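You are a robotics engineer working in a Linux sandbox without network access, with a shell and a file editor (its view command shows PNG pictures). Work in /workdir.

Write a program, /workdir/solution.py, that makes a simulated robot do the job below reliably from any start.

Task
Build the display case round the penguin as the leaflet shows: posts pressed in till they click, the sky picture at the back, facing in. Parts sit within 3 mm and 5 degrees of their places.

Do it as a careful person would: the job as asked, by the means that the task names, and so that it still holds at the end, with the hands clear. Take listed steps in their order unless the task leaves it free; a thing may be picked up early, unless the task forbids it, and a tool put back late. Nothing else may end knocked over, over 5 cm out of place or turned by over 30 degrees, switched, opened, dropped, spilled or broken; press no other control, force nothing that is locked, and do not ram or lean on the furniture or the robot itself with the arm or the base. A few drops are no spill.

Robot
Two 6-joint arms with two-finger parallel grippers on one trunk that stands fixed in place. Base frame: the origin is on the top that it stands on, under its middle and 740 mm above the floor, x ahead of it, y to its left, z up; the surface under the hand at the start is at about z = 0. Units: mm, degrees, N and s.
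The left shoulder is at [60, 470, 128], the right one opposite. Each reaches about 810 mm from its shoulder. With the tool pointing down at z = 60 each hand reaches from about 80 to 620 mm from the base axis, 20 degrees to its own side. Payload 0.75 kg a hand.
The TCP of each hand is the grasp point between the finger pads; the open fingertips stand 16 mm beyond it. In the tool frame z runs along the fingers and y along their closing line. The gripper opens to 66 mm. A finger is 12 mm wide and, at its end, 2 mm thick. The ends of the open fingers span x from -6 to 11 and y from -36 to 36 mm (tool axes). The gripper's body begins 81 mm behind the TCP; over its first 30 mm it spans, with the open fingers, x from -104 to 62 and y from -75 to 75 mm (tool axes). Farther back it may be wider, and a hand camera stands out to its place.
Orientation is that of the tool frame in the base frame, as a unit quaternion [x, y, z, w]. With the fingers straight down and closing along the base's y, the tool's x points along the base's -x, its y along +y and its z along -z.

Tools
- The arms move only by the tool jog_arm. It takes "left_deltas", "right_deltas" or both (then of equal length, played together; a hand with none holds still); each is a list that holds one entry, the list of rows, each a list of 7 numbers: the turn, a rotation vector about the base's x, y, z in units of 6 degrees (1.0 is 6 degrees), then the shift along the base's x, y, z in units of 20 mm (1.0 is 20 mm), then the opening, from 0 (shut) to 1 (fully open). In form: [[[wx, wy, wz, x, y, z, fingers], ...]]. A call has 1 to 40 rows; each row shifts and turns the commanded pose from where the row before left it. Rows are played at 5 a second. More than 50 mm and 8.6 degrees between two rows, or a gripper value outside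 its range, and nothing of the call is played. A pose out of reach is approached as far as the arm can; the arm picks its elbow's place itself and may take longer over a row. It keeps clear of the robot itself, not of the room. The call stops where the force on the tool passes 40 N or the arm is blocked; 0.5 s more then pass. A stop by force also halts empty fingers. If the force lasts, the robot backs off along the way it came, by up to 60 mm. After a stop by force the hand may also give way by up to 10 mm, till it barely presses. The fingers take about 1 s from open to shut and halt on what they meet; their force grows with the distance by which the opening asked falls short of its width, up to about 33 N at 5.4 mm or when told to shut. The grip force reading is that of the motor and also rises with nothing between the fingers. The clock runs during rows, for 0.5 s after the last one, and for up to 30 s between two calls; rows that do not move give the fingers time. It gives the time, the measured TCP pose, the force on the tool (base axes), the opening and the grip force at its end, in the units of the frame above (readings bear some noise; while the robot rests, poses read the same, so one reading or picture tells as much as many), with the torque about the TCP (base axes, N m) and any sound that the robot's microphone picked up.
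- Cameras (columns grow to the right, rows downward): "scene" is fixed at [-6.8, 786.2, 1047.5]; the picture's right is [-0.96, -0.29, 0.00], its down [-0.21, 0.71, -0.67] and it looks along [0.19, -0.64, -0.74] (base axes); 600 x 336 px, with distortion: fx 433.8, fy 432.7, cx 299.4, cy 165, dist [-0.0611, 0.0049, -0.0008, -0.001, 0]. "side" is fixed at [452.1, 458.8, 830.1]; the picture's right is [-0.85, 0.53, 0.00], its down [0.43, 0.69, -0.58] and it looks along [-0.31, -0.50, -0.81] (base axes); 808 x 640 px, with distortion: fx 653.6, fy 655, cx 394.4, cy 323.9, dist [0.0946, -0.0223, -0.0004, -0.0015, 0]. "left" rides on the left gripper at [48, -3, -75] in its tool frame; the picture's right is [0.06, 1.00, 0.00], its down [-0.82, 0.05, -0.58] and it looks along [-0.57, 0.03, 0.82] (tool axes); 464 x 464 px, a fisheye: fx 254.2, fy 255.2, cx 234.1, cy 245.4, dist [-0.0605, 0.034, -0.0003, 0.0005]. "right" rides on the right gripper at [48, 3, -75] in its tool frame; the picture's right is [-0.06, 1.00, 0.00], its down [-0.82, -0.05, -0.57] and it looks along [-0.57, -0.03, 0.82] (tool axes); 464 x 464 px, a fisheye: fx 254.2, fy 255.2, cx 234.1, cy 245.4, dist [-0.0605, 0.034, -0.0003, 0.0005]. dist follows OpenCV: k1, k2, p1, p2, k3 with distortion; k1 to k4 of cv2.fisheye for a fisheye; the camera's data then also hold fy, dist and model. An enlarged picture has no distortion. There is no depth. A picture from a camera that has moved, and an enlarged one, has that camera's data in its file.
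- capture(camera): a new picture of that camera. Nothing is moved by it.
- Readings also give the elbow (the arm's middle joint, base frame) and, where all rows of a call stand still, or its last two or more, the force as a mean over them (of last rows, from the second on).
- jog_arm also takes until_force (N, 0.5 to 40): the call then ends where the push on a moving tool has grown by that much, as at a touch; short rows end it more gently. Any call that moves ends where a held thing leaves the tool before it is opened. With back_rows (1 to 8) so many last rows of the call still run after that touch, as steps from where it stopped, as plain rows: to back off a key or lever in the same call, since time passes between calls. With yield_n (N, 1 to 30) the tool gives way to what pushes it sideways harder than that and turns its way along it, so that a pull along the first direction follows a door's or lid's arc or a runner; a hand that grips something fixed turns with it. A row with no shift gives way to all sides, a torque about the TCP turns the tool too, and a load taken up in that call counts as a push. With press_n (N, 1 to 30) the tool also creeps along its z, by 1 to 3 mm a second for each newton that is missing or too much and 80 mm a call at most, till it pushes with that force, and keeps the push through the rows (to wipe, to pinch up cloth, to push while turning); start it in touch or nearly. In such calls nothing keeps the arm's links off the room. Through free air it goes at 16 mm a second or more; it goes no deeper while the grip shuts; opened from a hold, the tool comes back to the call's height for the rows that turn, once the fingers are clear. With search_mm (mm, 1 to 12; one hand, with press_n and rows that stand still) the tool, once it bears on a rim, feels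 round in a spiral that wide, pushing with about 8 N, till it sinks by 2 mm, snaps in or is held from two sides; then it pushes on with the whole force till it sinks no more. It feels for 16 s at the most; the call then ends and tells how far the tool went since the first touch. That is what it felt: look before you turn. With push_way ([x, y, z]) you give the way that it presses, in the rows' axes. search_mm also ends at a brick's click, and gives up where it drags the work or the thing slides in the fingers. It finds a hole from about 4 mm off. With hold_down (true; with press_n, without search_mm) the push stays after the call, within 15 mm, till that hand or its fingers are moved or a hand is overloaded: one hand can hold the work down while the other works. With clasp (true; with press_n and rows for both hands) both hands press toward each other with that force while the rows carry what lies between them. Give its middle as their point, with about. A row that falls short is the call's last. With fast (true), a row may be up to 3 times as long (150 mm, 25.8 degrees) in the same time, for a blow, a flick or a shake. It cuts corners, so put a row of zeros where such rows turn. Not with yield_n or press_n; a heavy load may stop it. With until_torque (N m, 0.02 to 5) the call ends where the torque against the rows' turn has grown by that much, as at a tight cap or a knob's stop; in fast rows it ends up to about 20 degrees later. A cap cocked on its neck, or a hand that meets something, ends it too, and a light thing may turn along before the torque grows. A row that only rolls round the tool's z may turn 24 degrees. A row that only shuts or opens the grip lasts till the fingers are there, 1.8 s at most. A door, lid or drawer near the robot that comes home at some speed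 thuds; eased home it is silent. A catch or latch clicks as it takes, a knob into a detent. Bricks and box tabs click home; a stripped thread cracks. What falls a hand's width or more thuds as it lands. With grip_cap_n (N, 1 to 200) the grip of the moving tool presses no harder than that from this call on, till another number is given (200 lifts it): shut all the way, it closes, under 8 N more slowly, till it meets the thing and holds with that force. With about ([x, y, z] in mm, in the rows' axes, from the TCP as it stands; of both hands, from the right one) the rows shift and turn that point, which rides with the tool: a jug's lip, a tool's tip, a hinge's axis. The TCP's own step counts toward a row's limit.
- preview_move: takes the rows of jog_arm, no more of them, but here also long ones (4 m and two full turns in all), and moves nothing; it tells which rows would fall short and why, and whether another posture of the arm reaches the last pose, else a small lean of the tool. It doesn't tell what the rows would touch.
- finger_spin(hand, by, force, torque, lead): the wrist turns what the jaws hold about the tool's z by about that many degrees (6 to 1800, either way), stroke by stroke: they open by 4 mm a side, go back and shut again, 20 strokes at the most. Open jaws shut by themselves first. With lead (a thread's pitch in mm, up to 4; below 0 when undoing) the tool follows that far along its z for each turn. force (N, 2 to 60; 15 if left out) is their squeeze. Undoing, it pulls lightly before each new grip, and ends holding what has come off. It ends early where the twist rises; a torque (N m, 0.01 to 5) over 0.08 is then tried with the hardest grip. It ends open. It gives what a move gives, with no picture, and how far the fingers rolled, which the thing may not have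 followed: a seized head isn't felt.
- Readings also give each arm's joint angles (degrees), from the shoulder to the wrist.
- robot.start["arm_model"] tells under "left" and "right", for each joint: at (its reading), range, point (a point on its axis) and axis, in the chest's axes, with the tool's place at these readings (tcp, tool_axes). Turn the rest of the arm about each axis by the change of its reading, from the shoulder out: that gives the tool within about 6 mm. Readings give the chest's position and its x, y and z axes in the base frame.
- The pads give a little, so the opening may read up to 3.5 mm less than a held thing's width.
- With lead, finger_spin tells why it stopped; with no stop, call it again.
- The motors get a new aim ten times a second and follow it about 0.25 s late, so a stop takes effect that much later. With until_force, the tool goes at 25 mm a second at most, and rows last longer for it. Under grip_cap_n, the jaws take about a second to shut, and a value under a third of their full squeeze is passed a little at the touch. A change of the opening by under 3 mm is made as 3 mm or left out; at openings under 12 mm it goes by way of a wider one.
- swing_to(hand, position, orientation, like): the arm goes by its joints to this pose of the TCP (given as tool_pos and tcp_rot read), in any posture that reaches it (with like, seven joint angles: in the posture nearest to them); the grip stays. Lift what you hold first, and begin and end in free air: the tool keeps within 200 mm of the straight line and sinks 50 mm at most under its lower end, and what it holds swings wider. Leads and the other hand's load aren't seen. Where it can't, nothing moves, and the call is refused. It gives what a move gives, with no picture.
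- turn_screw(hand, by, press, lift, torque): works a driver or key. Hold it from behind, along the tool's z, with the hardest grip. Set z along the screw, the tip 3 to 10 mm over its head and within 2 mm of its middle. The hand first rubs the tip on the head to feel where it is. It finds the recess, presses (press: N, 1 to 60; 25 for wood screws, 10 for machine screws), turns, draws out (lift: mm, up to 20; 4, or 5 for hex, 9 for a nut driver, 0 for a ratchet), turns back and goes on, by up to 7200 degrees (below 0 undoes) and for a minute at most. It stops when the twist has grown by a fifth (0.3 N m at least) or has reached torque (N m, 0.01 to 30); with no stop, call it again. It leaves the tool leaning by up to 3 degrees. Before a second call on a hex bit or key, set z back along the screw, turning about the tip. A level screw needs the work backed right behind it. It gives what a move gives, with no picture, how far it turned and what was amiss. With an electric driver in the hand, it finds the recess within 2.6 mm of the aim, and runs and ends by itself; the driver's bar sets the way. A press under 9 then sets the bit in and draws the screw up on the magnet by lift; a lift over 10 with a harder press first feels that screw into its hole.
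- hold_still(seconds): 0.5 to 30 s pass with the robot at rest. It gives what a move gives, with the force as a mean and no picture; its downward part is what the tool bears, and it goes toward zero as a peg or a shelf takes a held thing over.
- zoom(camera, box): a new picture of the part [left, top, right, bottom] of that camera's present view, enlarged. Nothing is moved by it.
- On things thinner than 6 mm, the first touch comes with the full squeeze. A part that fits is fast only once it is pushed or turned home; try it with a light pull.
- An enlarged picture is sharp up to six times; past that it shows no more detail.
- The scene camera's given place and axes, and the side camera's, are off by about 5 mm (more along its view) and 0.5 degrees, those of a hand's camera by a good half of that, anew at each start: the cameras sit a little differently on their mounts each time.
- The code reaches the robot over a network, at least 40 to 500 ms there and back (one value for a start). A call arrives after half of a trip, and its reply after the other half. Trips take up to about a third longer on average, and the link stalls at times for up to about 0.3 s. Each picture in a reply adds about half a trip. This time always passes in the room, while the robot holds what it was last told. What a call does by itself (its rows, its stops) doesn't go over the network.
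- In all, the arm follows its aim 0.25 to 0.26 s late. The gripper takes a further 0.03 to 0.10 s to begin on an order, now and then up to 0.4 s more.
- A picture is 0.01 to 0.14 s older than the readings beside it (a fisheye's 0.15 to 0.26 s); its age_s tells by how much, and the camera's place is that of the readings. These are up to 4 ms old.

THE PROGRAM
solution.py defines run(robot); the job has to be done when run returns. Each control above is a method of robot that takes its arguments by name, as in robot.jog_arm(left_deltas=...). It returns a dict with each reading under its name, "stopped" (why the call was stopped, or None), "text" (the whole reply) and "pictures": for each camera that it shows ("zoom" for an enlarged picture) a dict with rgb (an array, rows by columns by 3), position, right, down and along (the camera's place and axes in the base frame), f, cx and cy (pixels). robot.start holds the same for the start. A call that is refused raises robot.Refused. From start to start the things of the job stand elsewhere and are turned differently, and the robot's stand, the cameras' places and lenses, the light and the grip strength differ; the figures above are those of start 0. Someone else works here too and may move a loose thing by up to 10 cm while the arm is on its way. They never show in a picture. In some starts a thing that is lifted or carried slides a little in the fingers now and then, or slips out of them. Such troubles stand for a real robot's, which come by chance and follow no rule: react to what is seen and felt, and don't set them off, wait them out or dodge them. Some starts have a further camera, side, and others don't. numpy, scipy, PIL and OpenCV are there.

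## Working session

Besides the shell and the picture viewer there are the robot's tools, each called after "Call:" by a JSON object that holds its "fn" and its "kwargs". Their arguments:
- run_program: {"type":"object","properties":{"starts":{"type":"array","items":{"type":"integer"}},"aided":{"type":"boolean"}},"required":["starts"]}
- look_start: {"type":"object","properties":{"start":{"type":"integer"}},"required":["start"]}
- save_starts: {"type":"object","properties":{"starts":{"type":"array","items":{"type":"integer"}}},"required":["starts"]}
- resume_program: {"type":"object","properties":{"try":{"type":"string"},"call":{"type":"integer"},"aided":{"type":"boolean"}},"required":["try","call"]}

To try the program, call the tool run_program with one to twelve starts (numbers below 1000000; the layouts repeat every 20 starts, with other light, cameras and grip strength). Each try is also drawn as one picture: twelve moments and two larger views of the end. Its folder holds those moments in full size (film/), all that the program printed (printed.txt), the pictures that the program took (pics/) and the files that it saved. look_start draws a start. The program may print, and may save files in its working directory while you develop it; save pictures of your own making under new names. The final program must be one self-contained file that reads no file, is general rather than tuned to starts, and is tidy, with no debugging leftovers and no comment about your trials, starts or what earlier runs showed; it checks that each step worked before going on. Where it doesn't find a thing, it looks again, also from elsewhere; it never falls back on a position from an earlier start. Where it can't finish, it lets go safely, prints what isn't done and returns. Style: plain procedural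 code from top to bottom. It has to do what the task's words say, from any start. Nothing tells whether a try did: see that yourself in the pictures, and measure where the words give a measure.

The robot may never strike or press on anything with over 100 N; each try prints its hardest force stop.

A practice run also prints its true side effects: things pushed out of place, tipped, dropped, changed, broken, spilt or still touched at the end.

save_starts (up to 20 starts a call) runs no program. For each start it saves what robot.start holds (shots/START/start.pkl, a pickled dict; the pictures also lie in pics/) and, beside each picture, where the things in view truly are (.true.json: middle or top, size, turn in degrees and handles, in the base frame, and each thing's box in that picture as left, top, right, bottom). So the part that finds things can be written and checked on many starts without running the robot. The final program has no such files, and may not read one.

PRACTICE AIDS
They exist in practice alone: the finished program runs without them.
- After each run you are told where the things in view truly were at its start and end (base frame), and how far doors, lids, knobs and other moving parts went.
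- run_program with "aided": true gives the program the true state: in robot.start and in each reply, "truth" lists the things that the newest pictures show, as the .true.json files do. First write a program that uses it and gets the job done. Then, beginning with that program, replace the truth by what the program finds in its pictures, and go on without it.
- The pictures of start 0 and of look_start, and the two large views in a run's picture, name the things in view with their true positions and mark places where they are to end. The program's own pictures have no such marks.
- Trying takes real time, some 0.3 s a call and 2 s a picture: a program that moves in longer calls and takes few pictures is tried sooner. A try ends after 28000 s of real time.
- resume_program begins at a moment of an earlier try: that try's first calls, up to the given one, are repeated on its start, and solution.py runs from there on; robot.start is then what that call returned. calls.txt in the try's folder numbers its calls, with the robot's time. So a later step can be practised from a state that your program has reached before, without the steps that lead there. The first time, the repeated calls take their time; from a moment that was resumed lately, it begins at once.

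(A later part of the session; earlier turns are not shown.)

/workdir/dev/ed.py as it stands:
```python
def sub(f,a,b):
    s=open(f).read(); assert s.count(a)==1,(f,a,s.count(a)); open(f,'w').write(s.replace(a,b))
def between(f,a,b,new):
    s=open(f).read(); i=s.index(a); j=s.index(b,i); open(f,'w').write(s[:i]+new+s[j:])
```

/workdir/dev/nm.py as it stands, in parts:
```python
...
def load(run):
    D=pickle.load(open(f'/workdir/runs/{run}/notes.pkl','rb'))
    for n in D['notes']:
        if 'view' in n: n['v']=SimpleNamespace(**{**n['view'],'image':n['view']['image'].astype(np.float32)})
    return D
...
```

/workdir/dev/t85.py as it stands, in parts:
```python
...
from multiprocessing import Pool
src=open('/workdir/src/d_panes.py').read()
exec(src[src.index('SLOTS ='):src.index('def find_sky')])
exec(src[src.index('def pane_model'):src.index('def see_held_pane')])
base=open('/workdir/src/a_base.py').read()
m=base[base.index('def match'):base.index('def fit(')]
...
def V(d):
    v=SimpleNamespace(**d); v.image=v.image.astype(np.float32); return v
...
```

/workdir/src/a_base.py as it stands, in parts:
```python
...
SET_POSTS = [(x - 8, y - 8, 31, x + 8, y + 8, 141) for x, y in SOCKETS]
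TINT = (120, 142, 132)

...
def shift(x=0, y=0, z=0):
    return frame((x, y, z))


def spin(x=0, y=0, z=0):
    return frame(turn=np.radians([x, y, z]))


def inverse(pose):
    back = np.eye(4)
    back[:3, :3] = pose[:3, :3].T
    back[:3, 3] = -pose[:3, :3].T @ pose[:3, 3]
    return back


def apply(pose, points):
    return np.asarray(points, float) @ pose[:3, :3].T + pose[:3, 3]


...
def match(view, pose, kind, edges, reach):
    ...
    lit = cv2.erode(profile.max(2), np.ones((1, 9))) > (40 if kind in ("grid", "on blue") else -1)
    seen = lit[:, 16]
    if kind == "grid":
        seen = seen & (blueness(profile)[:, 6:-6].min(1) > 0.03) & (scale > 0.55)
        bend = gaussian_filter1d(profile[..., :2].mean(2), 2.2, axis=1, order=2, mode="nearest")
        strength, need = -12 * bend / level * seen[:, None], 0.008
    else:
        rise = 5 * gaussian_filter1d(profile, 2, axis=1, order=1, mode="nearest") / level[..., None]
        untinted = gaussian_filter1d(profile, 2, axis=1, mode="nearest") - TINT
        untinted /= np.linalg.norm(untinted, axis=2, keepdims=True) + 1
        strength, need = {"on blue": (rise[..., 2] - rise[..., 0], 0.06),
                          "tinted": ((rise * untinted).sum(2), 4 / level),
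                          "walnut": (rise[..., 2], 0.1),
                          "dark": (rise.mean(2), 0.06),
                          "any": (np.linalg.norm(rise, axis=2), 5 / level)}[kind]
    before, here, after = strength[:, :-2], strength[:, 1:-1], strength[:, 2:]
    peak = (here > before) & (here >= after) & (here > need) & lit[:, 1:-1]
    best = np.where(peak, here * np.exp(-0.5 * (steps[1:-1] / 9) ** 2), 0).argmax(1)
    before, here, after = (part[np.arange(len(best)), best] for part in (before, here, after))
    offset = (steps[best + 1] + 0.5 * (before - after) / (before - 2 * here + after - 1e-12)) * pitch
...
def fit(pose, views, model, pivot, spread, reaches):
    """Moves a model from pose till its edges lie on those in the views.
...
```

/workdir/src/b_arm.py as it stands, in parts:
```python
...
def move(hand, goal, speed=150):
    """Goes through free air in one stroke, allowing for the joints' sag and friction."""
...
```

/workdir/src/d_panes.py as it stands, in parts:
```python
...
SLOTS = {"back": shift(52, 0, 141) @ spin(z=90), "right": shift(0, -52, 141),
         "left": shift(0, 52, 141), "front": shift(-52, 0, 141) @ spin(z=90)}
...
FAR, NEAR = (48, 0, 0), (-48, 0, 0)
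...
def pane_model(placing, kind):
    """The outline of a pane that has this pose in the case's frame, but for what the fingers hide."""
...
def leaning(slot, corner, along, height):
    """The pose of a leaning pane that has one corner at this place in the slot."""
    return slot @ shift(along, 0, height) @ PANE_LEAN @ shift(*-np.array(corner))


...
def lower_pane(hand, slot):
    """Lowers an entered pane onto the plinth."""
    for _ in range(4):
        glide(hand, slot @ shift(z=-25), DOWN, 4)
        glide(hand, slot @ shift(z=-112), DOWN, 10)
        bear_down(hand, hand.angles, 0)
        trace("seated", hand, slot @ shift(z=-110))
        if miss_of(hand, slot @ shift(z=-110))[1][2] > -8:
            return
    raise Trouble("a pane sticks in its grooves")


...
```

View /workdir/dev/t.png

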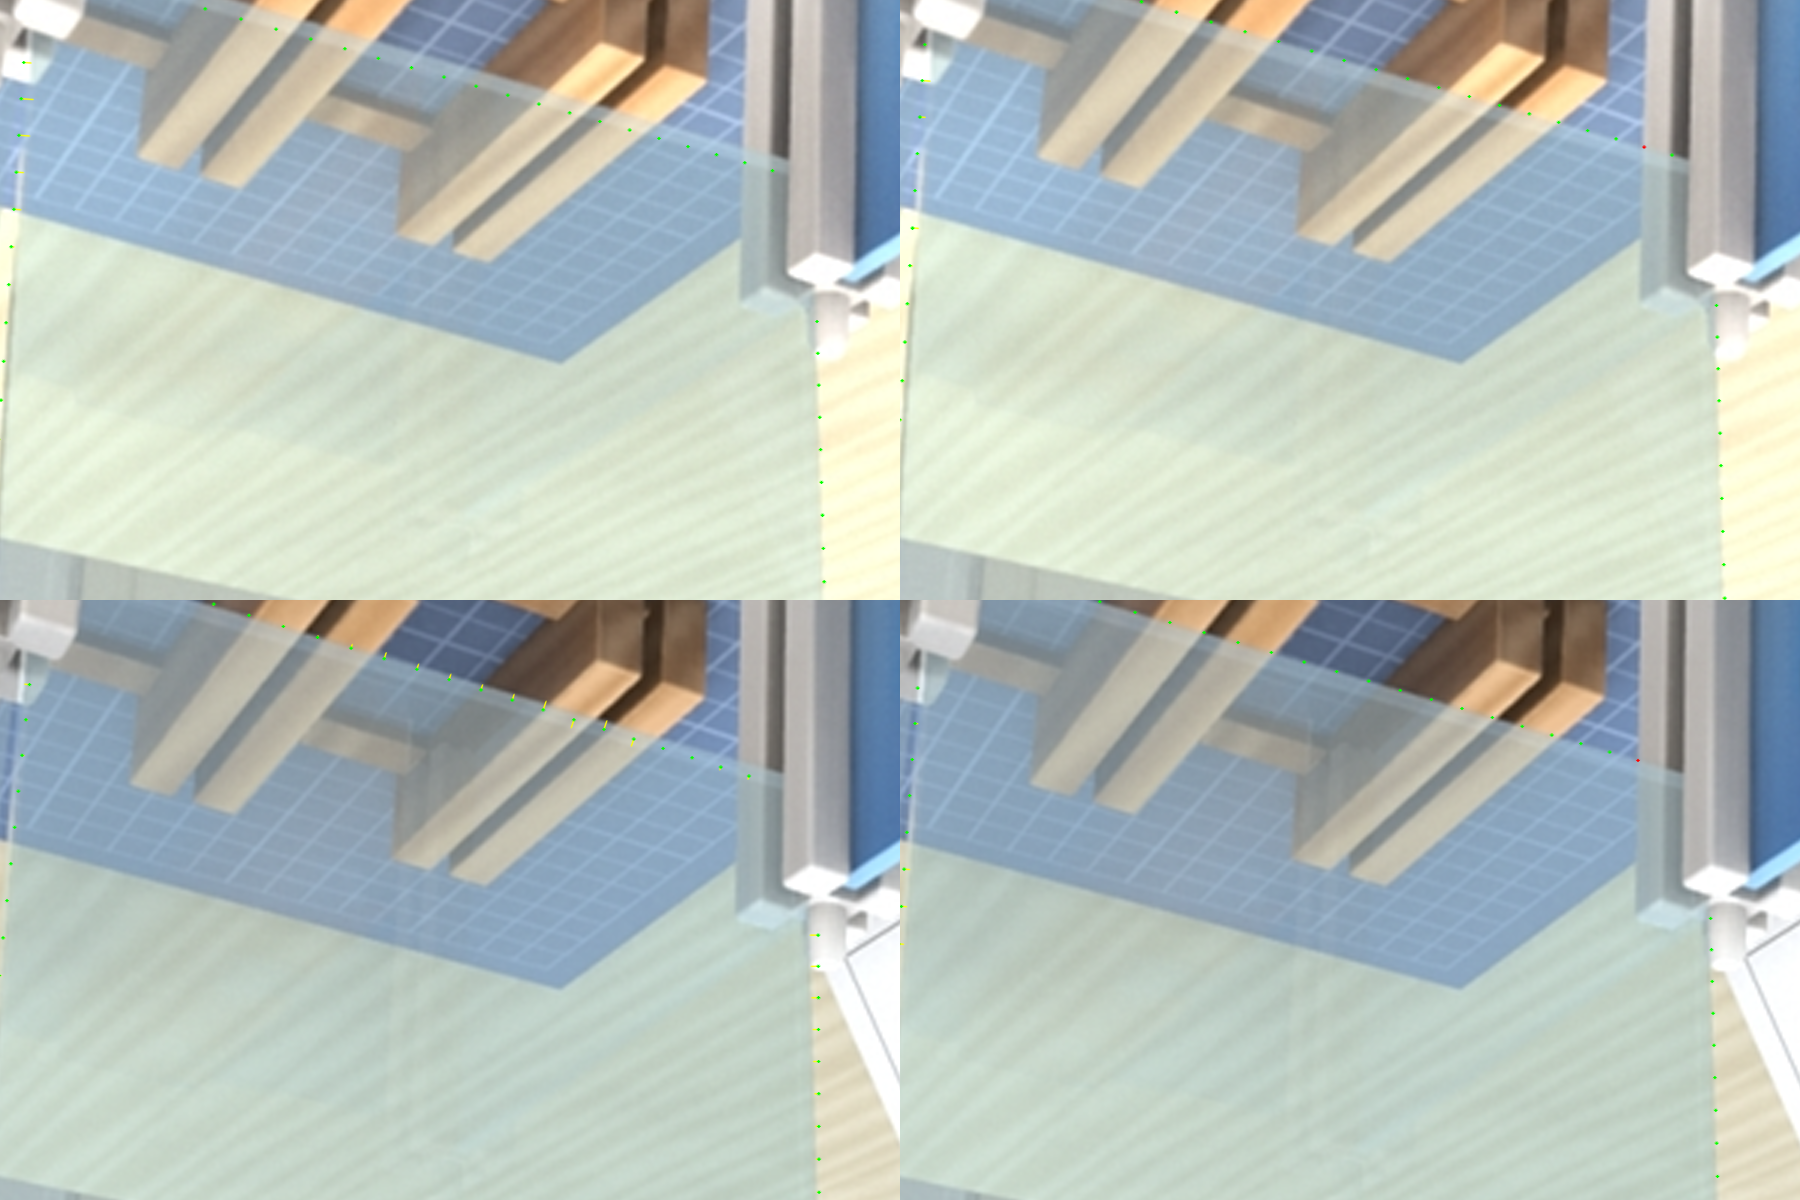

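```bash
cd /workdir/dev; cat > t89.py <<'EOF'
from t85 import *
def two(r):
    W=[V(v) for v in r['views']]; own=W[:2]; close=W[3]; p=r['pose']; tool=r['tool']; out={}
    held=inverse(tool)@p; sw=np.degrees(np.arctan2(held[0,2],held[2,2])); p=tool@shift(held[0,3],0,held[2,3])@spin(y=sw)
    for k in ('tinted','v2','v3'):
        model=pane_model(inverse(r['case'])@p,k)
        f=fit(p,[close],model,tool[:3,3],(0.01,1.5,0.01,1.5,0.01,1.5),(2,1.5,1))
        g=fit(f.pose,[*own,close],model,tool[:3,3],(0.25,1.5,0.25,1.5,0.3,1.5),(0.8,0.6))
        out[k]=apply(inverse(r['case']@SLOTS[r['side']])@g.pose,[FAR,NEAR]); out[k+'h']=apply(inverse(p)@g.pose,[FAR,NEAR])-[FAR,NEAR]
        out[k+'t']=apply(inverse(tool)@g.pose,[FAR,NEAR])
    out['flat']=apply(inverse(r['case']@SLOTS[r['side']])@f.pose,[FAR,NEAR])
    return {**{k:r[k] for k in ('run','i','side','hand')},**out}
if __name__=='__main__':
    R=pickle.load(open('o84.pkl','rb'))
    with Pool(2) as p: O=p.map(two,R,chunksize=8)
    for side,h in sorted({(r['side'],r['hand']) for r in O}):
        X=[r for r in O if r['side']==side and r['hand']==h]; I=[r for r in X if r['flat'][:,2].max()<-4]
        print(side,h,len(X),len(I))
        for k in ('flat','tinted','v2','v3'):
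            S=np.array([r[k] for r in I]); J=np.array([b[k+'t']-a[k+'t'] for a,b in zip(X,X[1:]) if a['run']==b['run'] and b['i']-a['i']==5 and a['flat'][0,2]>20]) if k!='flat' else np.zeros((1,2,3))
            print('  ',k.ljust(7),'lat',S[:,:,1].mean(0),S[:,:,1].std(0),'along',S[:,0,0].mean().round(2),S[:,0,0].std().round(2),'jump',np.sqrt((J[:,0]**2).mean(0)))
EOF
python3 t89.py
```

```text
front right 106 35
   flat    lat [-0.02 -0.35] [0.56 0.46] along 47.3 0.69 jump [0. 0. 0.]
   tinted  lat [-0.17 -0.11] [0.39 0.38] along 47.52 0.65 jump [0.95 0.23 0.59]
   v2      lat [-0.09 -0.03] [0.39 0.4 ] along 47.48 0.68 jump [0.93 0.26 0.53]
   v3      lat [-0.1  -0.05] [0.4 0.4] along 47.48 0.65 jump [0.94 0.26 0.52]
left left 103 29
   flat    lat [-0.16 -0.13] [0.58 0.63] along 48.31 0.61 jump [0. 0. 0.]
   tinted  lat [ 0.05 -0.16] [0.52 0.55] along 48.33 0.59 jump [0.99 0.24 0.47]
   v2      lat [-0.02 -0.29] [0.5  0.57] along 48.26 0.56 jump [0.91 0.21 0.48]
   v3      lat [-0.02 -0.29] [0.51 0.56] along 48.27 0.56 jump [0.98 0.21 0.44]
left right 12 4
   flat    lat [ 0.05 -0.07] [0.7  0.43] along 48.35 0.31 jump [0. 0. 0.]
   tinted  lat [0.05 0.18] [0.38 0.27] along 48.21 0.27 jump [0.79 0.36 0.78]
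   v2      lat [0.05 0.2 ] [0.42 0.3 ] along 48.24 0.31 jump [0.54 0.38 0.49]
   v3      lat [0.02 0.2 ] [0.43 0.28] along 48.25 0.31 jump [0.55 0.37 0.52]
right right 110 34
   flat    lat [0.03 0.03] [0.39 0.3 ] along 48.17 0.29 jump [0. 0. 0.]
   tinted  lat [0.   0.25] [0.42 0.3 ] along 48.1 0.36 jump [0.85 0.11 0.88]
   v2      lat [0.01 0.32] [0.39 0.29] along 48.07 0.27 jump [0.58 0.14 0.6 ]
   v3      lat [-0.01  0.3 ] [0.39 0.29] along 48.08 0.27 jump [0.56 0.12 0.53]
```

```bash
cd /workdir/src; mkdir -p old5; cp [a-f]_*.py old5/; PYTHONPATH=../dev python3 - <<'EOF'
from ed import *
sub('a_base.py','TINT = (120, 142, 132)','TINT = np.array([0.526, 0.623, 0.579])')
sub('a_base.py','''        untinted = gaussian_filter1d(profile, 2, axis=1, mode="nearest") - TINT
        untinted /= np.linalg.norm(untinted, axis=2, keepdims=True) + 1
''','''        untinted = gaussian_filter1d(profile - (profile @ TINT)[..., None] * TINT, 2, axis=1, mode="nearest")
        untinted /= np.linalg.norm(untinted, axis=2, keepdims=True) + 2
''')
sub('a_base.py','''"tinted": ((rise * untinted).sum(2), 4 / level),''','''"tinted": ((rise * untinted).sum(2) + 0.25 * np.abs(rise @ TINT), 3 / level),''')
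sub('d_panes.py','''    for _ in range(4):
        move(hand, leaning(kit.case @ slot, FAR, 47.4, 28), 60)''','''    for height in (28, 40, 34, 46):
        move(hand, leaning(kit.case @ slot, FAR, 47.4, height), 60)''')
EOF
python3 -c "
import numpy as np; t=np.array((120,142,132.)); print(t/np.linalg.norm(t))"
cat > x10.py <<'EOF'
EOF
./mk; cat x8.py x9.py
```

```text
[0.52629554 0.62278306 0.5789251 ]
unused []
long lines [1063, 1442]


def job(robot):
    kit = SimpleNamespace(case=np.eye(4))
    left, right = make_hand(robot, "left", kit), make_hand(robot, "right", kit)
    say(calibrate(left), calibrate(right), left.board[:3, 3], right.board[:3, 3])
    move(right, aim((-90, -230, 250), 30, 10))
    move(right, aim((-70, -200, 200), 55, 30))
    move(left, aim((40, 250, 250), -45, 20))
    for number, (place, socket) in enumerate(zip(RACKED_POSTS, SOCKETS)):
        say("POST", number)
        take_post(left, place)
        set_post(left, right, socket)
    checkpoint("posts")
    grip(left, 66, 1)
    move(left, aim((20, 200, 240), -90, 34))
    see_case(left)
    move(right, aim((0, -260, 240), 90, 40))
    fit_pane(left, right, RACKED_PANES[0], "back", "any")
    fit_pane(left, right, RACKED_PANES[3], "left", "tinted")
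    fit_pane(left, right, RACKED_PANES[1], "right", "tinted")
    fit_pane(left, right, RACKED_PANES[2], "front", "tinted")
    checkpoint("panes")
    move(left, aim((0, 255, 250), -90, 10))
    say("LID")
    fit_the_lid(left, right)
    say("DONE")


def job(robot):
    kit = SimpleNamespace(case=np.eye(4), heard="")
    left, right = make_hand(robot, "left", kit), make_hand(robot, "right", kit)
    say(calibrate(left), calibrate(right), left.board[:3, 3], right.board[:3, 3])
    sky = find_sky(right)
    clear = [place for place in RACKED_PANES if place != sky]
    move(left, aim((40, 250, 250), -45, 20))
    for place, socket in zip(RACKED_POSTS, SOCKETS):
        fit_post(left, right, place, socket)
    checkpoint("posts")
    grip(left, 66, 1)
    move(right, aim((0, -260, 240), 90, 40))
    move(left, aim((20, 200, 240), -90, 34))
    see_case(left)
    fit_pane(left, right, sky, "back", "any")
    fit_pane(left, right, clear[2], "left", "tinted")
    fit_pane(left, right, clear[0], "right", "tinted")
    fit_pane(left, right, clear[1], "front", "tinted")
    checkpoint("panes")
    fit_the_lid(left, right)
    say("DONE")
```

Call:
{"fn": "run_program", "kwargs": {"starts": [203,300,301,302,303,304,305,306,307,308,309,310]}}

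```text
start 203: the program ran to its end; ended at 773 s after 696 calls; force stops 0; side effects: none; picture: runs/031_start203/film.png
truly, at the start (base frame, mm): sky pane middle [370.0, -215.0, 68.0], turned -90.0 degrees; clear pane middle [310.0, -215.0, 68.0], turned -90.0 degrees; clear pane middle [250.0, -215.0, 68.0], turned -90.0 degrees; clear pane middle [190.0, -215.0, 68.0], turned -90.0 degrees; case lid middle [152.0, 248.0, 22.0], turned 99.0 degrees; grooved corner post middle [355.0, 290.0, 75.0], turned -90.0 degrees; grooved corner post middle [355.0, 235.0, 75.0], turned -90.0 degrees; grooved corner post middle [355.0, 180.0, 75.0], turned -90.0 degrees; grooved corner post middle [355.0, 125.0, 75.0], turned -90.0 degrees; penguin plinth middle [275.0, 0.0, 54.0], turned -90.0 degrees; blue work board middle [295.0, 0.0, 16.0], turned -90.0 degrees; display case leaflet middle [580.0, 15.0, 133.0], turned -87.0 degrees; clay doughnut middle [240.0, 580.0, 9.0], turned 90.0 degrees
truly, at the end (base frame, mm): sky pane middle [325.0, 3.0, 86.0], turned -90.0 degrees; clear pane middle [274.0, -49.0, 86.0], turned 180.0 degrees; clear pane middle [222.0, 3.0, 86.0], turned -90.0 degrees; clear pane middle [274.0, 55.0, 86.0], turned 0.0 degrees; case lid middle [274.0, 2.0, 154.0], turned 90.0 degrees; grooved corner post middle [326.0, -49.0, 83.0], turned -90.0 degrees; grooved corner post middle [222.0, -49.0, 83.0], turned -89.0 degrees; grooved corner post middle [221.0, 55.0, 83.0], turned -89.0 degrees; grooved corner post middle [325.0, 55.0, 83.0], turned -89.0 degrees; penguin plinth middle [273.0, 3.0, 54.0], turned -90.0 degrees; blue work board middle [295.0, 0.0, 16.0], turned -90.0 degrees; display case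 leaflet middle [580.0, 15.0, 133.0], turned -87.0 degrees; clay doughnut middle [240.0, 580.0, 9.0], turned 90.0 degrees
truly, parts that move: pink mailer right inner wall turns from 90 (shut) to 0 (open) degrees: 0 at the start, 0 to 0 on the way, 0 at the end
The display case is built.

start 300: the program ran to its end; ended at 762 s after 700 calls; force stops 0; side effects: none; picture: runs/031_start300/film.png
truly, at the start (base frame, mm): sky pane middle [370.0, -215.0, 68.0], turned -90.0 degrees; clear pane middle [310.0, -215.0, 68.0], turned -90.0 degrees; clear pane middle [250.0, -215.0, 68.0], turned -90.0 degrees; clear pane middle [190.0, -215.0, 68.0], turned -90.0 degrees; case lid middle [154.0, 174.0, 22.0], turned 0.0 degrees; grooved corner post middle [355.0, 290.0, 75.0], turned -90.0 degrees; grooved corner post middle [355.0, 235.0, 75.0], turned -90.0 degrees; grooved corner post middle [355.0, 180.0, 75.0], turned -90.0 degrees; grooved corner post middle [355.0, 125.0, 75.0], turned -90.0 degrees; penguin plinth middle [275.0, 0.0, 54.0], turned -90.0 degrees; blue work board middle [295.0, 0.0, 16.0], turned -90.0 degrees; display case leaflet middle [577.0, 21.0, 133.0], turned -92.0 degrees
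truly, at the end (base frame, mm): sky pane middle [325.0, 2.0, 86.0], turned -89.0 degrees; clear pane middle [274.0, -51.0, 86.0], turned -179.0 degrees; clear pane middle [222.0, 0.0, 86.0], turned -89.0 degrees; clear pane middle [272.0, 53.0, 86.0], turned 1.0 degrees; case lid middle [274.0, 1.0, 154.0], turned 1.0 degrees; grooved corner post middle [326.0, -49.0, 83.0], turned -88.0 degrees; grooved corner post middle [223.0, -52.0, 83.0], turned -88.0 degrees; grooved corner post middle [220.0, 52.0, 83.0], turned -88.0 degrees; grooved corner post middle [324.0, 55.0, 83.0], turned -88.0 degrees; penguin plinth middle [273.0, 1.0, 54.0], turned -89.0 degrees; blue work board middle [295.0, 0.0, 16.0], turned -90.0 degrees; display case leaflet middle [577.0, 21.0, 133.0], turned -92.0 degrees; clay doughnut middle [240.0, 580.0, 9.0], turned 90.0 degrees
The display case is built.

start 301: the program ran to its end; ended at 928 s after 686 calls; force stops 0; side effects: none; picture: runs/031_start301/film.png
truly, at the start (base frame, mm): sky pane middle [420.0, -165.0, 68.0], turned -90.0 degrees; clear pane middle [360.0, -165.0, 68.0], turned -90.0 degrees; clear pane middle [300.0, -165.0, 68.0], turned -90.0 degrees; clear pane middle [240.0, -165.0, 68.0], turned -90.0 degrees; case lid middle [256.0, 329.0, 22.0], turned -93.0 degrees; grooved corner post middle [405.0, 340.0, 75.0], turned -90.0 degrees; grooved corner post middle [405.0, 285.0, 75.0], turned -90.0 degrees; grooved corner post middle [405.0, 230.0, 75.0], turned -90.0 degrees; grooved corner post middle [405.0, 175.0, 75.0], turned -90.0 degrees; penguin plinth middle [325.0, 50.0, 54.0], turned -90.0 degrees; blue work board middle [345.0, 50.0, 16.0], turned -90.0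 degrees; display case leaflet middle [634.0, -27.0, 133.0], turned -90.0 degrees
truly, at the end (base frame, mm): sky pane middle [376.0, 52.0, 86.0], turned -90.0 degrees; clear pane middle [325.0, 0.0, 86.0], turned -180.0 degrees; clear pane middle [272.0, 52.0, 86.0], turned -90.0 degrees; clear pane middle [324.0, 104.0, 86.0], turned 0.0 degrees; case lid middle [325.0, 51.0, 154.0], turned -90.0 degrees; grooved corner post middle [376.0, 0.0, 83.0], turned -90.0 degrees; grooved corner post middle [272.0, 0.0, 83.0], turned -90.0 degrees; grooved corner post middle [272.0, 104.0, 83.0], turned -90.0 degrees; grooved corner post middle [376.0, 104.0, 83.0], turned -90.0 degrees; penguin plinth middle [324.0, 52.0, 54.0], turned -90.0 degrees; blue work board middle [345.0, 50.0, 16.0], turned -90.0 degrees; display case leaflet middle [634.0, -27.0, 133.0], turned -90.0 degrees; clay doughnut middle [290.0, 630.0, 9.0], turned 90.0 degrees
truly, parts that move: pink mailer right inner wall turns from 90 (shut) to 0 (open) degrees: 0 at the start, 0 to 0 on the way, 0 at the end; pink mailer right wall top turns from 90 (shut) to 0 (open) degrees: 0 at the start, 0 to 0 on the way, 0 at the end
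The display case is built.

start 302: the program ran to its end; ended at 921 s after 700 calls; force stops 0; side effects: none; picture: runs/031_start302/film.png
truly, at the start (base frame, mm): sky pane middle [370.0, -215.0, 68.0], turned -90.0 degrees; clear pane middle [310.0, -215.0, 68.0], turned -90.0 degrees; clear pane middle [250.0, -215.0, 68.0], turned -90.0 degrees; clear pane middle [190.0, -215.0, 68.0], turned -90.0 degrees; case lid middle [248.0, 233.0, 22.0], turned 88.0 degrees; grooved corner post middle [355.0, 290.0, 75.0], turned -90.0 degrees; grooved corner post middle [355.0, 235.0, 75.0], turned -90.0 degrees; grooved corner post middle [355.0, 180.0, 75.0], turned -90.0 degrees; grooved corner post middle [355.0, 125.0, 75.0], turned -90.0 degrees; penguin plinth middle [275.0, 0.0, 54.0], turned -90.0 degrees; blue work board middle [295.0, 0.0, 16.0], turned -90.0 degrees; display case leaflet middle [574.0, -40.0, 133.0], turned -87.0 degrees
truly, at the end (base frame, mm): sky pane middle [327.0, 1.0, 86.0], turned -90.0 degrees; clear pane middle [275.0, -51.0, 86.0], turned 180.0 degrees; clear pane middle [223.0, 1.0, 86.0], turned -90.0 degrees; clear pane middle [275.0, 53.0, 86.0], turned 0.0 degrees; case lid middle [275.0, 0.0, 154.0], turned 90.0 degrees; grooved corner post middle [327.0, -51.0, 83.0], turned -90.0 degrees; grooved corner post middle [223.0, -51.0, 83.0], turned -90.0 degrees; grooved corner post middle [223.0, 53.0, 83.0], turned -90.0 degrees; grooved corner post middle [327.0, 53.0, 83.0], turned -89.0 degrees; penguin plinth middle [275.0, 1.0, 54.0], turned -90.0 degrees; blue work board middle [295.0, 0.0, 16.0], turned -90.0 degrees; display case leaflet middle [574.0, -40.0, 133.0], turned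 -87.0 degrees; clay doughnut middle [240.0, 580.0, 9.0], turned 90.0 degrees
The display case is built.

start 303: the program ran to its end; ended at 850 s after 699 calls; force stops 0; side effects: none; picture: runs/031_start303/film.png
truly, at the start (base frame, mm): sky pane middle [370.0, -215.0, 68.0], turned -90.0 degrees; clear pane middle [310.0, -215.0, 68.0], turned -90.0 degrees; clear pane middle [250.0, -215.0, 68.0], turned -90.0 degrees; clear pane middle [190.0, -215.0, 68.0], turned -90.0 degrees; case lid middle [152.0, 248.0, 22.0], turned 100.0 degrees; grooved corner post middle [355.0, 290.0, 75.0], turned -90.0 degrees; grooved corner post middle [355.0, 235.0, 75.0], turned -90.0 degrees; grooved corner post middle [355.0, 180.0, 75.0], turned -90.0 degrees; grooved corner post middle [355.0, 125.0, 75.0], turned -90.0 degrees; penguin plinth middle [275.0, 0.0, 54.0], turned -90.0 degrees; blue work board middle [295.0, 0.0, 16.0], turned -90.0 degrees; display case leaflet middle [580.0, 15.0, 133.0], turned -87.0 degrees
truly, at the end (base frame, mm): sky pane middle [326.0, 2.0, 86.0], turned -90.0 degrees; clear pane middle [275.0, -50.0, 86.0], turned -180.0 degrees; clear pane middle [223.0, 1.0, 86.0], turned -90.0 degrees; clear pane middle [274.0, 53.0, 86.0], turned 0.0 degrees; case lid middle [275.0, 1.0, 154.0], turned 90.0 degrees; grooved corner post middle [327.0, -50.0, 83.0], turned -89.0 degrees; grooved corner post middle [223.0, -51.0, 83.0], turned -89.0 degrees; grooved corner post middle [222.0, 53.0, 83.0], turned -90.0 degrees; grooved corner post middle [326.0, 54.0, 83.0], turned -89.0 degrees; penguin plinth middle [275.0, 2.0, 54.0], turned -90.0 degrees; blue work board middle [295.0, 0.0, 16.0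], turned -90.0 degrees; display case leaflet middle [580.0, 15.0, 133.0], turned -87.0 degrees; clay doughnut middle [240.0, 580.0, 9.0], turned 90.0 degrees
The display case is built.

start 304: the program ran to its end; ended at 889 s after 709 calls; force stops 0; side effects: none; picture: runs/031_start304/film.png
truly, at the start (base frame, mm): sky pane middle [370.0, -215.0, 68.0], turned -90.0 degrees; clear pane middle [310.0, -215.0, 68.0], turned -90.0 degrees; clear pane middle [250.0, -215.0, 68.0], turned -90.0 degrees; clear pane middle [190.0, -215.0, 68.0], turned -90.0 degrees; case lid middle [247.0, 302.0, 22.0], turned 169.0 degrees; grooved corner post middle [355.0, 290.0, 75.0], turned -90.0 degrees; grooved corner post middle [355.0, 235.0, 75.0], turned -90.0 degrees; grooved corner post middle [355.0, 180.0, 75.0], turned -90.0 degrees; grooved corner post middle [355.0, 125.0, 75.0], turned -90.0 degrees; penguin plinth middle [275.0, 0.0, 54.0], turned -90.0 degrees; blue work board middle [295.0, 0.0, 16.0], turned -90.0 degrees; display case leaflet middle [582.0, 33.0, 133.0], turned -90.0 degrees
truly, at the end (base frame, mm): sky pane middle [323.0, 5.0, 86.0], turned -91.0 degrees; clear pane middle [269.0, -47.0, 86.0], turned 179.0 degrees; clear pane middle [219.0, 7.0, 86.0], turned -91.0 degrees; clear pane middle [272.0, 57.0, 86.0], turned -1.0 degrees; case lid middle [271.0, 5.0, 154.0], turned 179.0 degrees; grooved corner post middle [321.0, -48.0, 83.0], turned -91.0 degrees; grooved corner post middle [217.0, -45.0, 83.0], turned -91.0 degrees; grooved corner post middle [220.0, 59.0, 83.0], turned -91.0 degrees; grooved corner post middle [324.0, 56.0, 83.0], turned -91.0 degrees; penguin plinth middle [271.0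, 5.0, 54.0], turned -91.0 degrees; blue work board middle [295.0, 0.0, 16.0], turned -90.0 degrees; display case leaflet middle [582.0, 33.0, 133.0], turned -90.0 degrees; clay doughnut middle [240.0, 580.0, 9.0], turned 90.0 degrees
truly, parts that move: pink mailer right inner wall turns from 90 (shut) to 0 (open) degrees: 0 at the start, 0 to 0 on the way, 0 at the end; pink mailer right wall top turns from 90 (shut) to 0 (open) degrees: 0 at the start, 0 to 0 on the way, 0 at the end; pink mailer right lid wing turns from 90 (shut) to 0 (open) degrees: 0 at the start, 0 to 0 on the way, 0 at the end
The display case is built.

start 305: the program ran to its end; ended at 776 s after 718 calls; force stops 0; side effects: none; picture: runs/031_start305/film.png
truly, at the start (base frame, mm): sky pane middle [420.0, -165.0, 68.0], turned -90.0 degrees; clear pane middle [360.0, -165.0, 68.0], turned -90.0 degrees; clear pane middle [300.0, -165.0, 68.0], turned -90.0 degrees; clear pane middle [240.0, -165.0, 68.0], turned -90.0 degrees; case lid middle [221.0, 277.0, 22.0], turned -37.0 degrees; grooved corner post middle [405.0, 340.0, 75.0], turned -90.0 degrees; grooved corner post middle [405.0, 285.0, 75.0], turned -90.0 degrees; grooved corner post middle [405.0, 230.0, 75.0], turned -90.0 degrees; grooved corner post middle [405.0, 175.0, 75.0], turned -90.0 degrees; penguin plinth middle [325.0, 50.0, 54.0], turned -90.0 degrees; blue work board middle [345.0, 50.0, 16.0], turned -90.0 degrees; display case leaflet middle [621.0, -8.0, 133.0], turned -93.0 degrees; clay doughnut middle [290.0, 630.0, 9.0], turned 90.0 degrees
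truly, at the end (base frame, mm): sky pane middle [376.0, 51.0, 86.0], turned -90.0 degrees; clear pane middle [324.0, -1.0, 86.0], turned 180.0 degrees; clear pane middle [272.0, 52.0, 86.0], turned -90.0 degrees; clear pane middle [325.0, 103.0, 86.0], turned 0.0 degrees; case lid middle [325.0, 51.0, 154.0], turned 0.0 degrees; grooved corner post middle [376.0, -1.0, 83.0], turned -90.0 degrees; grooved corner post middle [272.0, 0.0, 83.0], turned -90.0 degrees; grooved corner post middle [272.0, 104.0, 83.0], turned -90.0 degrees; grooved corner post middle [376.0, 103.0, 83.0], turned -90.0 degrees; penguin plinth middle [324.0, 51.0, 54.0], turned -90.0 degrees; blue work board middle [345.0, 50.0, 16.0], turned -90.0 degrees; display case leaflet middle [621.0, -8.0, 133.0], turned -93.0 degrees; clay doughnut middle [290.0, 630.0, 9.0], turned 90.0 degrees
The display case is built.

start 306: the program ran to its end; ended at 845 s after 701 calls; force stops 0; side effects: none; picture: runs/031_start306/film.png
truly, at the start (base frame, mm): sky pane middle [370.0, -215.0, 68.0], turned -90.0 degrees; clear pane middle [310.0, -215.0, 68.0], turned -90.0 degrees; clear pane middle [250.0, -215.0, 68.0], turned -90.0 degrees; clear pane middle [190.0, -215.0, 68.0], turned -90.0 degrees; case lid middle [147.0, 248.0, 22.0], turned -118.0 degrees; grooved corner post middle [355.0, 290.0, 75.0], turned -90.0 degrees; grooved corner post middle [355.0, 235.0, 75.0], turned -90.0 degrees; grooved corner post middle [355.0, 180.0, 75.0], turned -90.0 degrees; grooved corner post middle [355.0, 125.0, 75.0], turned -90.0 degrees; penguin plinth middle [275.0, 0.0, 54.0], turned -90.0 degrees; blue work board middle [295.0, 0.0, 16.0], turned -90.0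 degrees; display case leaflet middle [564.0, 65.0, 133.0], turned -90.0 degrees
truly, at the end (base frame, mm): sky pane middle [326.0, 3.0, 86.0], turned -90.0 degrees; clear pane middle [274.0, -49.0, 86.0], turned 180.0 degrees; clear pane middle [221.0, 3.0, 86.0], turned -90.0 degrees; clear pane middle [274.0, 55.0, 86.0], turned 0.0 degrees; case lid middle [274.0, 2.0, 154.0], turned -90.0 degrees; grooved corner post middle [325.0, -49.0, 83.0], turned -89.0 degrees; grooved corner post middle [221.0, -49.0, 83.0], turned -90.0 degrees; grooved corner post middle [222.0, 55.0, 83.0], turned -90.0 degrees; grooved corner post middle [326.0, 55.0, 83.0], turned -90.0 degrees; penguin plinth middle [274.0, 3.0, 54.0], turned -90.0 degrees; blue work board middle [295.0, 0.0, 16.0], turned -90.0 degrees; display case leaflet middle [564.0, 65.0, 133.0], turned -90.0 degrees; clay doughnut middle [240.0, 580.0, 9.0], turned 90.0 degrees
truly, parts that move: pink mailer right inner wall turns from 90 (shut) to 0 (open) degrees: 0 at the start, 0 to 0 on the way, 0 at the end
The display case is built.

start 307: the program ran to its end; ended at 786 s after 706 calls; force stops 0; side effects: none; picture: runs/031_start307/film.png
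truly, at the start (base frame, mm): sky pane middle [420.0, -265.0, 68.0], turned -90.0 degrees; clear pane middle [360.0, -265.0, 68.0], turned -90.0 degrees; clear pane middle [300.0, -265.0, 68.0], turned -90.0 degrees; clear pane middle [240.0, -265.0, 68.0], turned -90.0 degrees; case lid middle [263.0, 218.0, 22.0], turned 65.0 degrees; grooved corner post middle [405.0, 240.0, 75.0], turned -90.0 degrees; grooved corner post middle [405.0, 185.0, 75.0], turned -90.0 degrees; grooved corner post middle [405.0, 130.0, 75.0], turned -90.0 degrees; grooved corner post middle [405.0, 75.0, 75.0], turned -90.0 degrees; penguin plinth middle [325.0, -50.0, 54.0], turned -90.0 degrees; blue work board middle [345.0, -50.0, 16.0], turned -90.0 degrees; display case leaflet middle [628.0, 3.0, 133.0], turned -91.0 degrees; clay doughnut middle [290.0, 530.0, 9.0], turned 90.0 degrees
truly, at the end (base frame, mm): sky pane middle [375.0, -48.0, 86.0], turned -91.0 degrees; clear pane middle [323.0, -100.0, 86.0], turned 179.0 degrees; clear pane middle [271.0, -47.0, 86.0], turned -91.0 degrees; clear pane middle [324.0, 4.0, 86.0], turned 179.0 degrees; case lid middle [323.0, -47.0, 154.0], turned 89.0 degrees; grooved corner post middle [375.0, -101.0, 83.0], turned -90.0 degrees; grooved corner post middle [271.0, -99.0, 83.0], turned -90.0 degrees; grooved corner post middle [272.0, 5.0, 83.0], turned -90.0 degrees; grooved corner post middle [376.0, 3.0, 83.0], turned -90.0 degrees; penguin plinth middle [323.0, -48.0, 54.0], turned -91.0 degrees; blue work board middle [345.0, -50.0, 16.0], turned -90.0 degrees; display case leaflet middle [628.0, 3.0, 133.0], turned -91.0 degrees; clay doughnut middle [290.0, 530.0, 9.0], turned 90.0 degrees
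truly, parts that move: pink mailer right inner wall turns from 90 (shut) to 0 (open) degrees: 0 at the start, 0 to 0 on the way, 0 at the end
The display case is built.

start 308: the program ran to its end; ended at 370 s after 318 calls; force stops 0; side effects: none; picture: runs/031_start308/film.png
truly, at the start (base frame, mm): sky pane middle [370.0, -165.0, 68.0], turned -90.0 degrees; clear pane middle [310.0, -165.0, 68.0], turned -90.0 degrees; clear pane middle [250.0, -165.0, 68.0], turned -90.0 degrees; clear pane middle [190.0, -165.0, 68.0], turned -90.0 degrees; case lid middle [228.0, 353.0, 22.0], turned 89.0 degrees; grooved corner post middle [355.0, 340.0, 75.0], turned -90.0 degrees; grooved corner post middle [355.0, 285.0, 75.0], turned -90.0 degrees; grooved corner post middle [355.0, 230.0, 75.0], turned -90.0 degrees; grooved corner post middle [355.0, 175.0, 75.0], turned -90.0 degrees; penguin plinth middle [275.0, 50.0, 54.0], turned -90.0 degrees; blue work board middle [295.0, 50.0, 16.0], turned -90.0 degrees; display case leaflet middle [576.0, 70.0, 133.0], turned -89.0 degrees
truly, at the end (base frame, mm): sky pane middle [370.0, -165.0, 68.0], turned -90.0 degrees; clear pane middle [310.0, -165.0, 68.0], turned -90.0 degrees; clear pane middle [250.0, -165.0, 68.0], turned -90.0 degrees; clear pane middle [190.0, -165.0, 68.0], turned -90.0 degrees; case lid middle [228.0, 353.0, 22.0], turned 89.0 degrees; grooved corner post middle [327.0, 0.0, 83.0], turned -90.0 degrees; grooved corner post middle [355.0, 285.0, 75.0], turned -90.0 degrees; grooved corner post middle [355.0, 230.0, 75.0], turned -90.0 degrees; grooved corner post middle [355.0, 175.0, 75.0], turned -90.0 degrees; penguin plinth middle [274.0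, 52.0, 54.0], turned -90.0 degrees; blue work board middle [295.0, 50.0, 16.0], turned -90.0 degrees; display case leaflet middle [576.0, 70.0, 133.0], turned -89.0 degrees; clay doughnut middle [240.0, 630.0, 9.0], turned 90.0 degrees
Stopped, since a post does not go into its socket. Not done: front right post, front left post, back left post, sky pane, left pane, right pane, front pane, lid.

start 309: the program ran to its end; ended at 762 s after 708 calls; force stops 0; side effects: none; picture: runs/031_start309/film.png
truly, at the start (base frame, mm): sky pane middle [370.0, -215.0, 68.0], turned -90.0 degrees; clear pane middle [310.0, -215.0, 68.0], turned -90.0 degrees; clear pane middle [250.0, -215.0, 68.0], turned -90.0 degrees; clear pane middle [190.0, -215.0, 68.0], turned -90.0 degrees; case lid middle [137.0, 234.0, 21.0], turned 140.0 degrees; grooved corner post middle [355.0, 290.0, 75.0], turned -90.0 degrees; grooved corner post middle [355.0, 235.0, 75.0], turned -90.0 degrees; grooved corner post middle [355.0, 180.0, 75.0], turned -90.0 degrees; grooved corner post middle [355.0, 125.0, 75.0], turned -90.0 degrees; penguin plinth middle [275.0, 0.0, 54.0], turned -90.0 degrees; blue work board middle [295.0, 0.0, 16.0], turned -90.0 degrees; display case leaflet middle [571.0, 7.0, 133.0], turned -89.0 degrees
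truly, at the end (base frame, mm): sky pane middle [324.0, 3.0, 86.0], turned -91.0 degrees; clear pane middle [270.0, -48.0, 86.0], turned 178.0 degrees; clear pane middle [220.0, 6.0, 86.0], turned -91.0 degrees; clear pane middle [273.0, 56.0, 86.0], turned -2.0 degrees; case lid middle [272.0, 4.0, 154.0], turned 179.0 degrees; grooved corner post middle [322.0, -49.0, 83.0], turned -91.0 degrees; grooved corner post middle [219.0, -46.0, 83.0], turned -91.0 degrees; grooved corner post middle [221.0, 58.0, 83.0], turned -91.0 degrees; grooved corner post middle [325.0, 55.0, 83.0], turned -92.0 degrees; penguin plinth middle [272.0, 4.0, 54.0], turned -91.0 degrees; blue work board middle [295.0, 0.0, 16.0], turned -90.0 degrees; display case leaflet middle [571.0, 7.0, 133.0], turned -89.0 degrees; clay doughnut middle [240.0, 580.0, 9.0], turned 90.0 degrees
truly, parts that move: pink mailer right inner wall turns from 90 (shut) to 0 (open) degrees: 0 at the start, 0 to 0 on the way, 0 at the end
The display case is built.

start 310: the program ran to its end; ended at 1017 s after 709 calls; force stops 0; side effects: none; picture: runs/031_start310/film.png
truly, at the start (base frame, mm): sky pane middle [420.0, -165.0, 68.0], turned -90.0 degrees; clear pane middle [360.0, -165.0, 68.0], turned -90.0 degrees; clear pane middle [300.0, -165.0, 68.0], turned -90.0 degrees; clear pane middle [240.0, -165.0, 68.0], turned -90.0 degrees; case lid middle [237.0, 310.0, 22.0], turned 174.0 degrees; grooved corner post middle [405.0, 340.0, 75.0], turned -90.0 degrees; grooved corner post middle [405.0, 285.0, 75.0], turned -90.0 degrees; grooved corner post middle [405.0, 230.0, 75.0], turned -90.0 degrees; grooved corner post middle [405.0, 175.0, 75.0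], turned -90.0 degrees; penguin plinth middle [325.0, 50.0, 54.0], turned -90.0 degrees; blue work board middle [345.0, 50.0, 16.0], turned -90.0 degrees; display case leaflet middle [612.0, 50.0, 133.0], turned -89.0 degrees; clay doughnut middle [290.0, 630.0, 9.0], turned 90.0 degrees
truly, at the end (base frame, mm): sky pane middle [374.0, 54.0, 86.0], turned -91.0 degrees; clear pane middle [322.0, 2.0, 86.0], turned 179.0 degrees; clear pane middle [270.0, 55.0, 86.0], turned -91.0 degrees; clear pane middle [323.0, 106.0, 86.0], turned -1.0 degrees; case lid middle [323.0, 53.0, 154.0], turned 179.0 degrees; grooved corner post middle [374.0, 1.0, 83.0], turned -90.0 degrees; grooved corner post middle [270.0, 3.0, 83.0], turned -90.0 degrees; grooved corner post middle [271.0, 107.0, 83.0], turned -91.0 degrees; grooved corner post middle [375.0, 105.0, 83.0], turned -91.0 degrees; penguin plinth middle [323.0, 54.0, 54.0], turned -91.0 degrees; blue work board middle [345.0, 51.0, 16.0], turned -90.0 degrees; display case leaflet middle [612.0, 50.0, 133.0], turned -89.0 degrees; clay doughnut middle [290.0, 630.0, 9.0], turned 90.0 degrees
truly, parts that move: pink mailer right inner wall turns from 90 (shut) to 0 (open) degrees: 0 at the start, 0 to 0 on the way, 0 at the end
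The display case is built.
```

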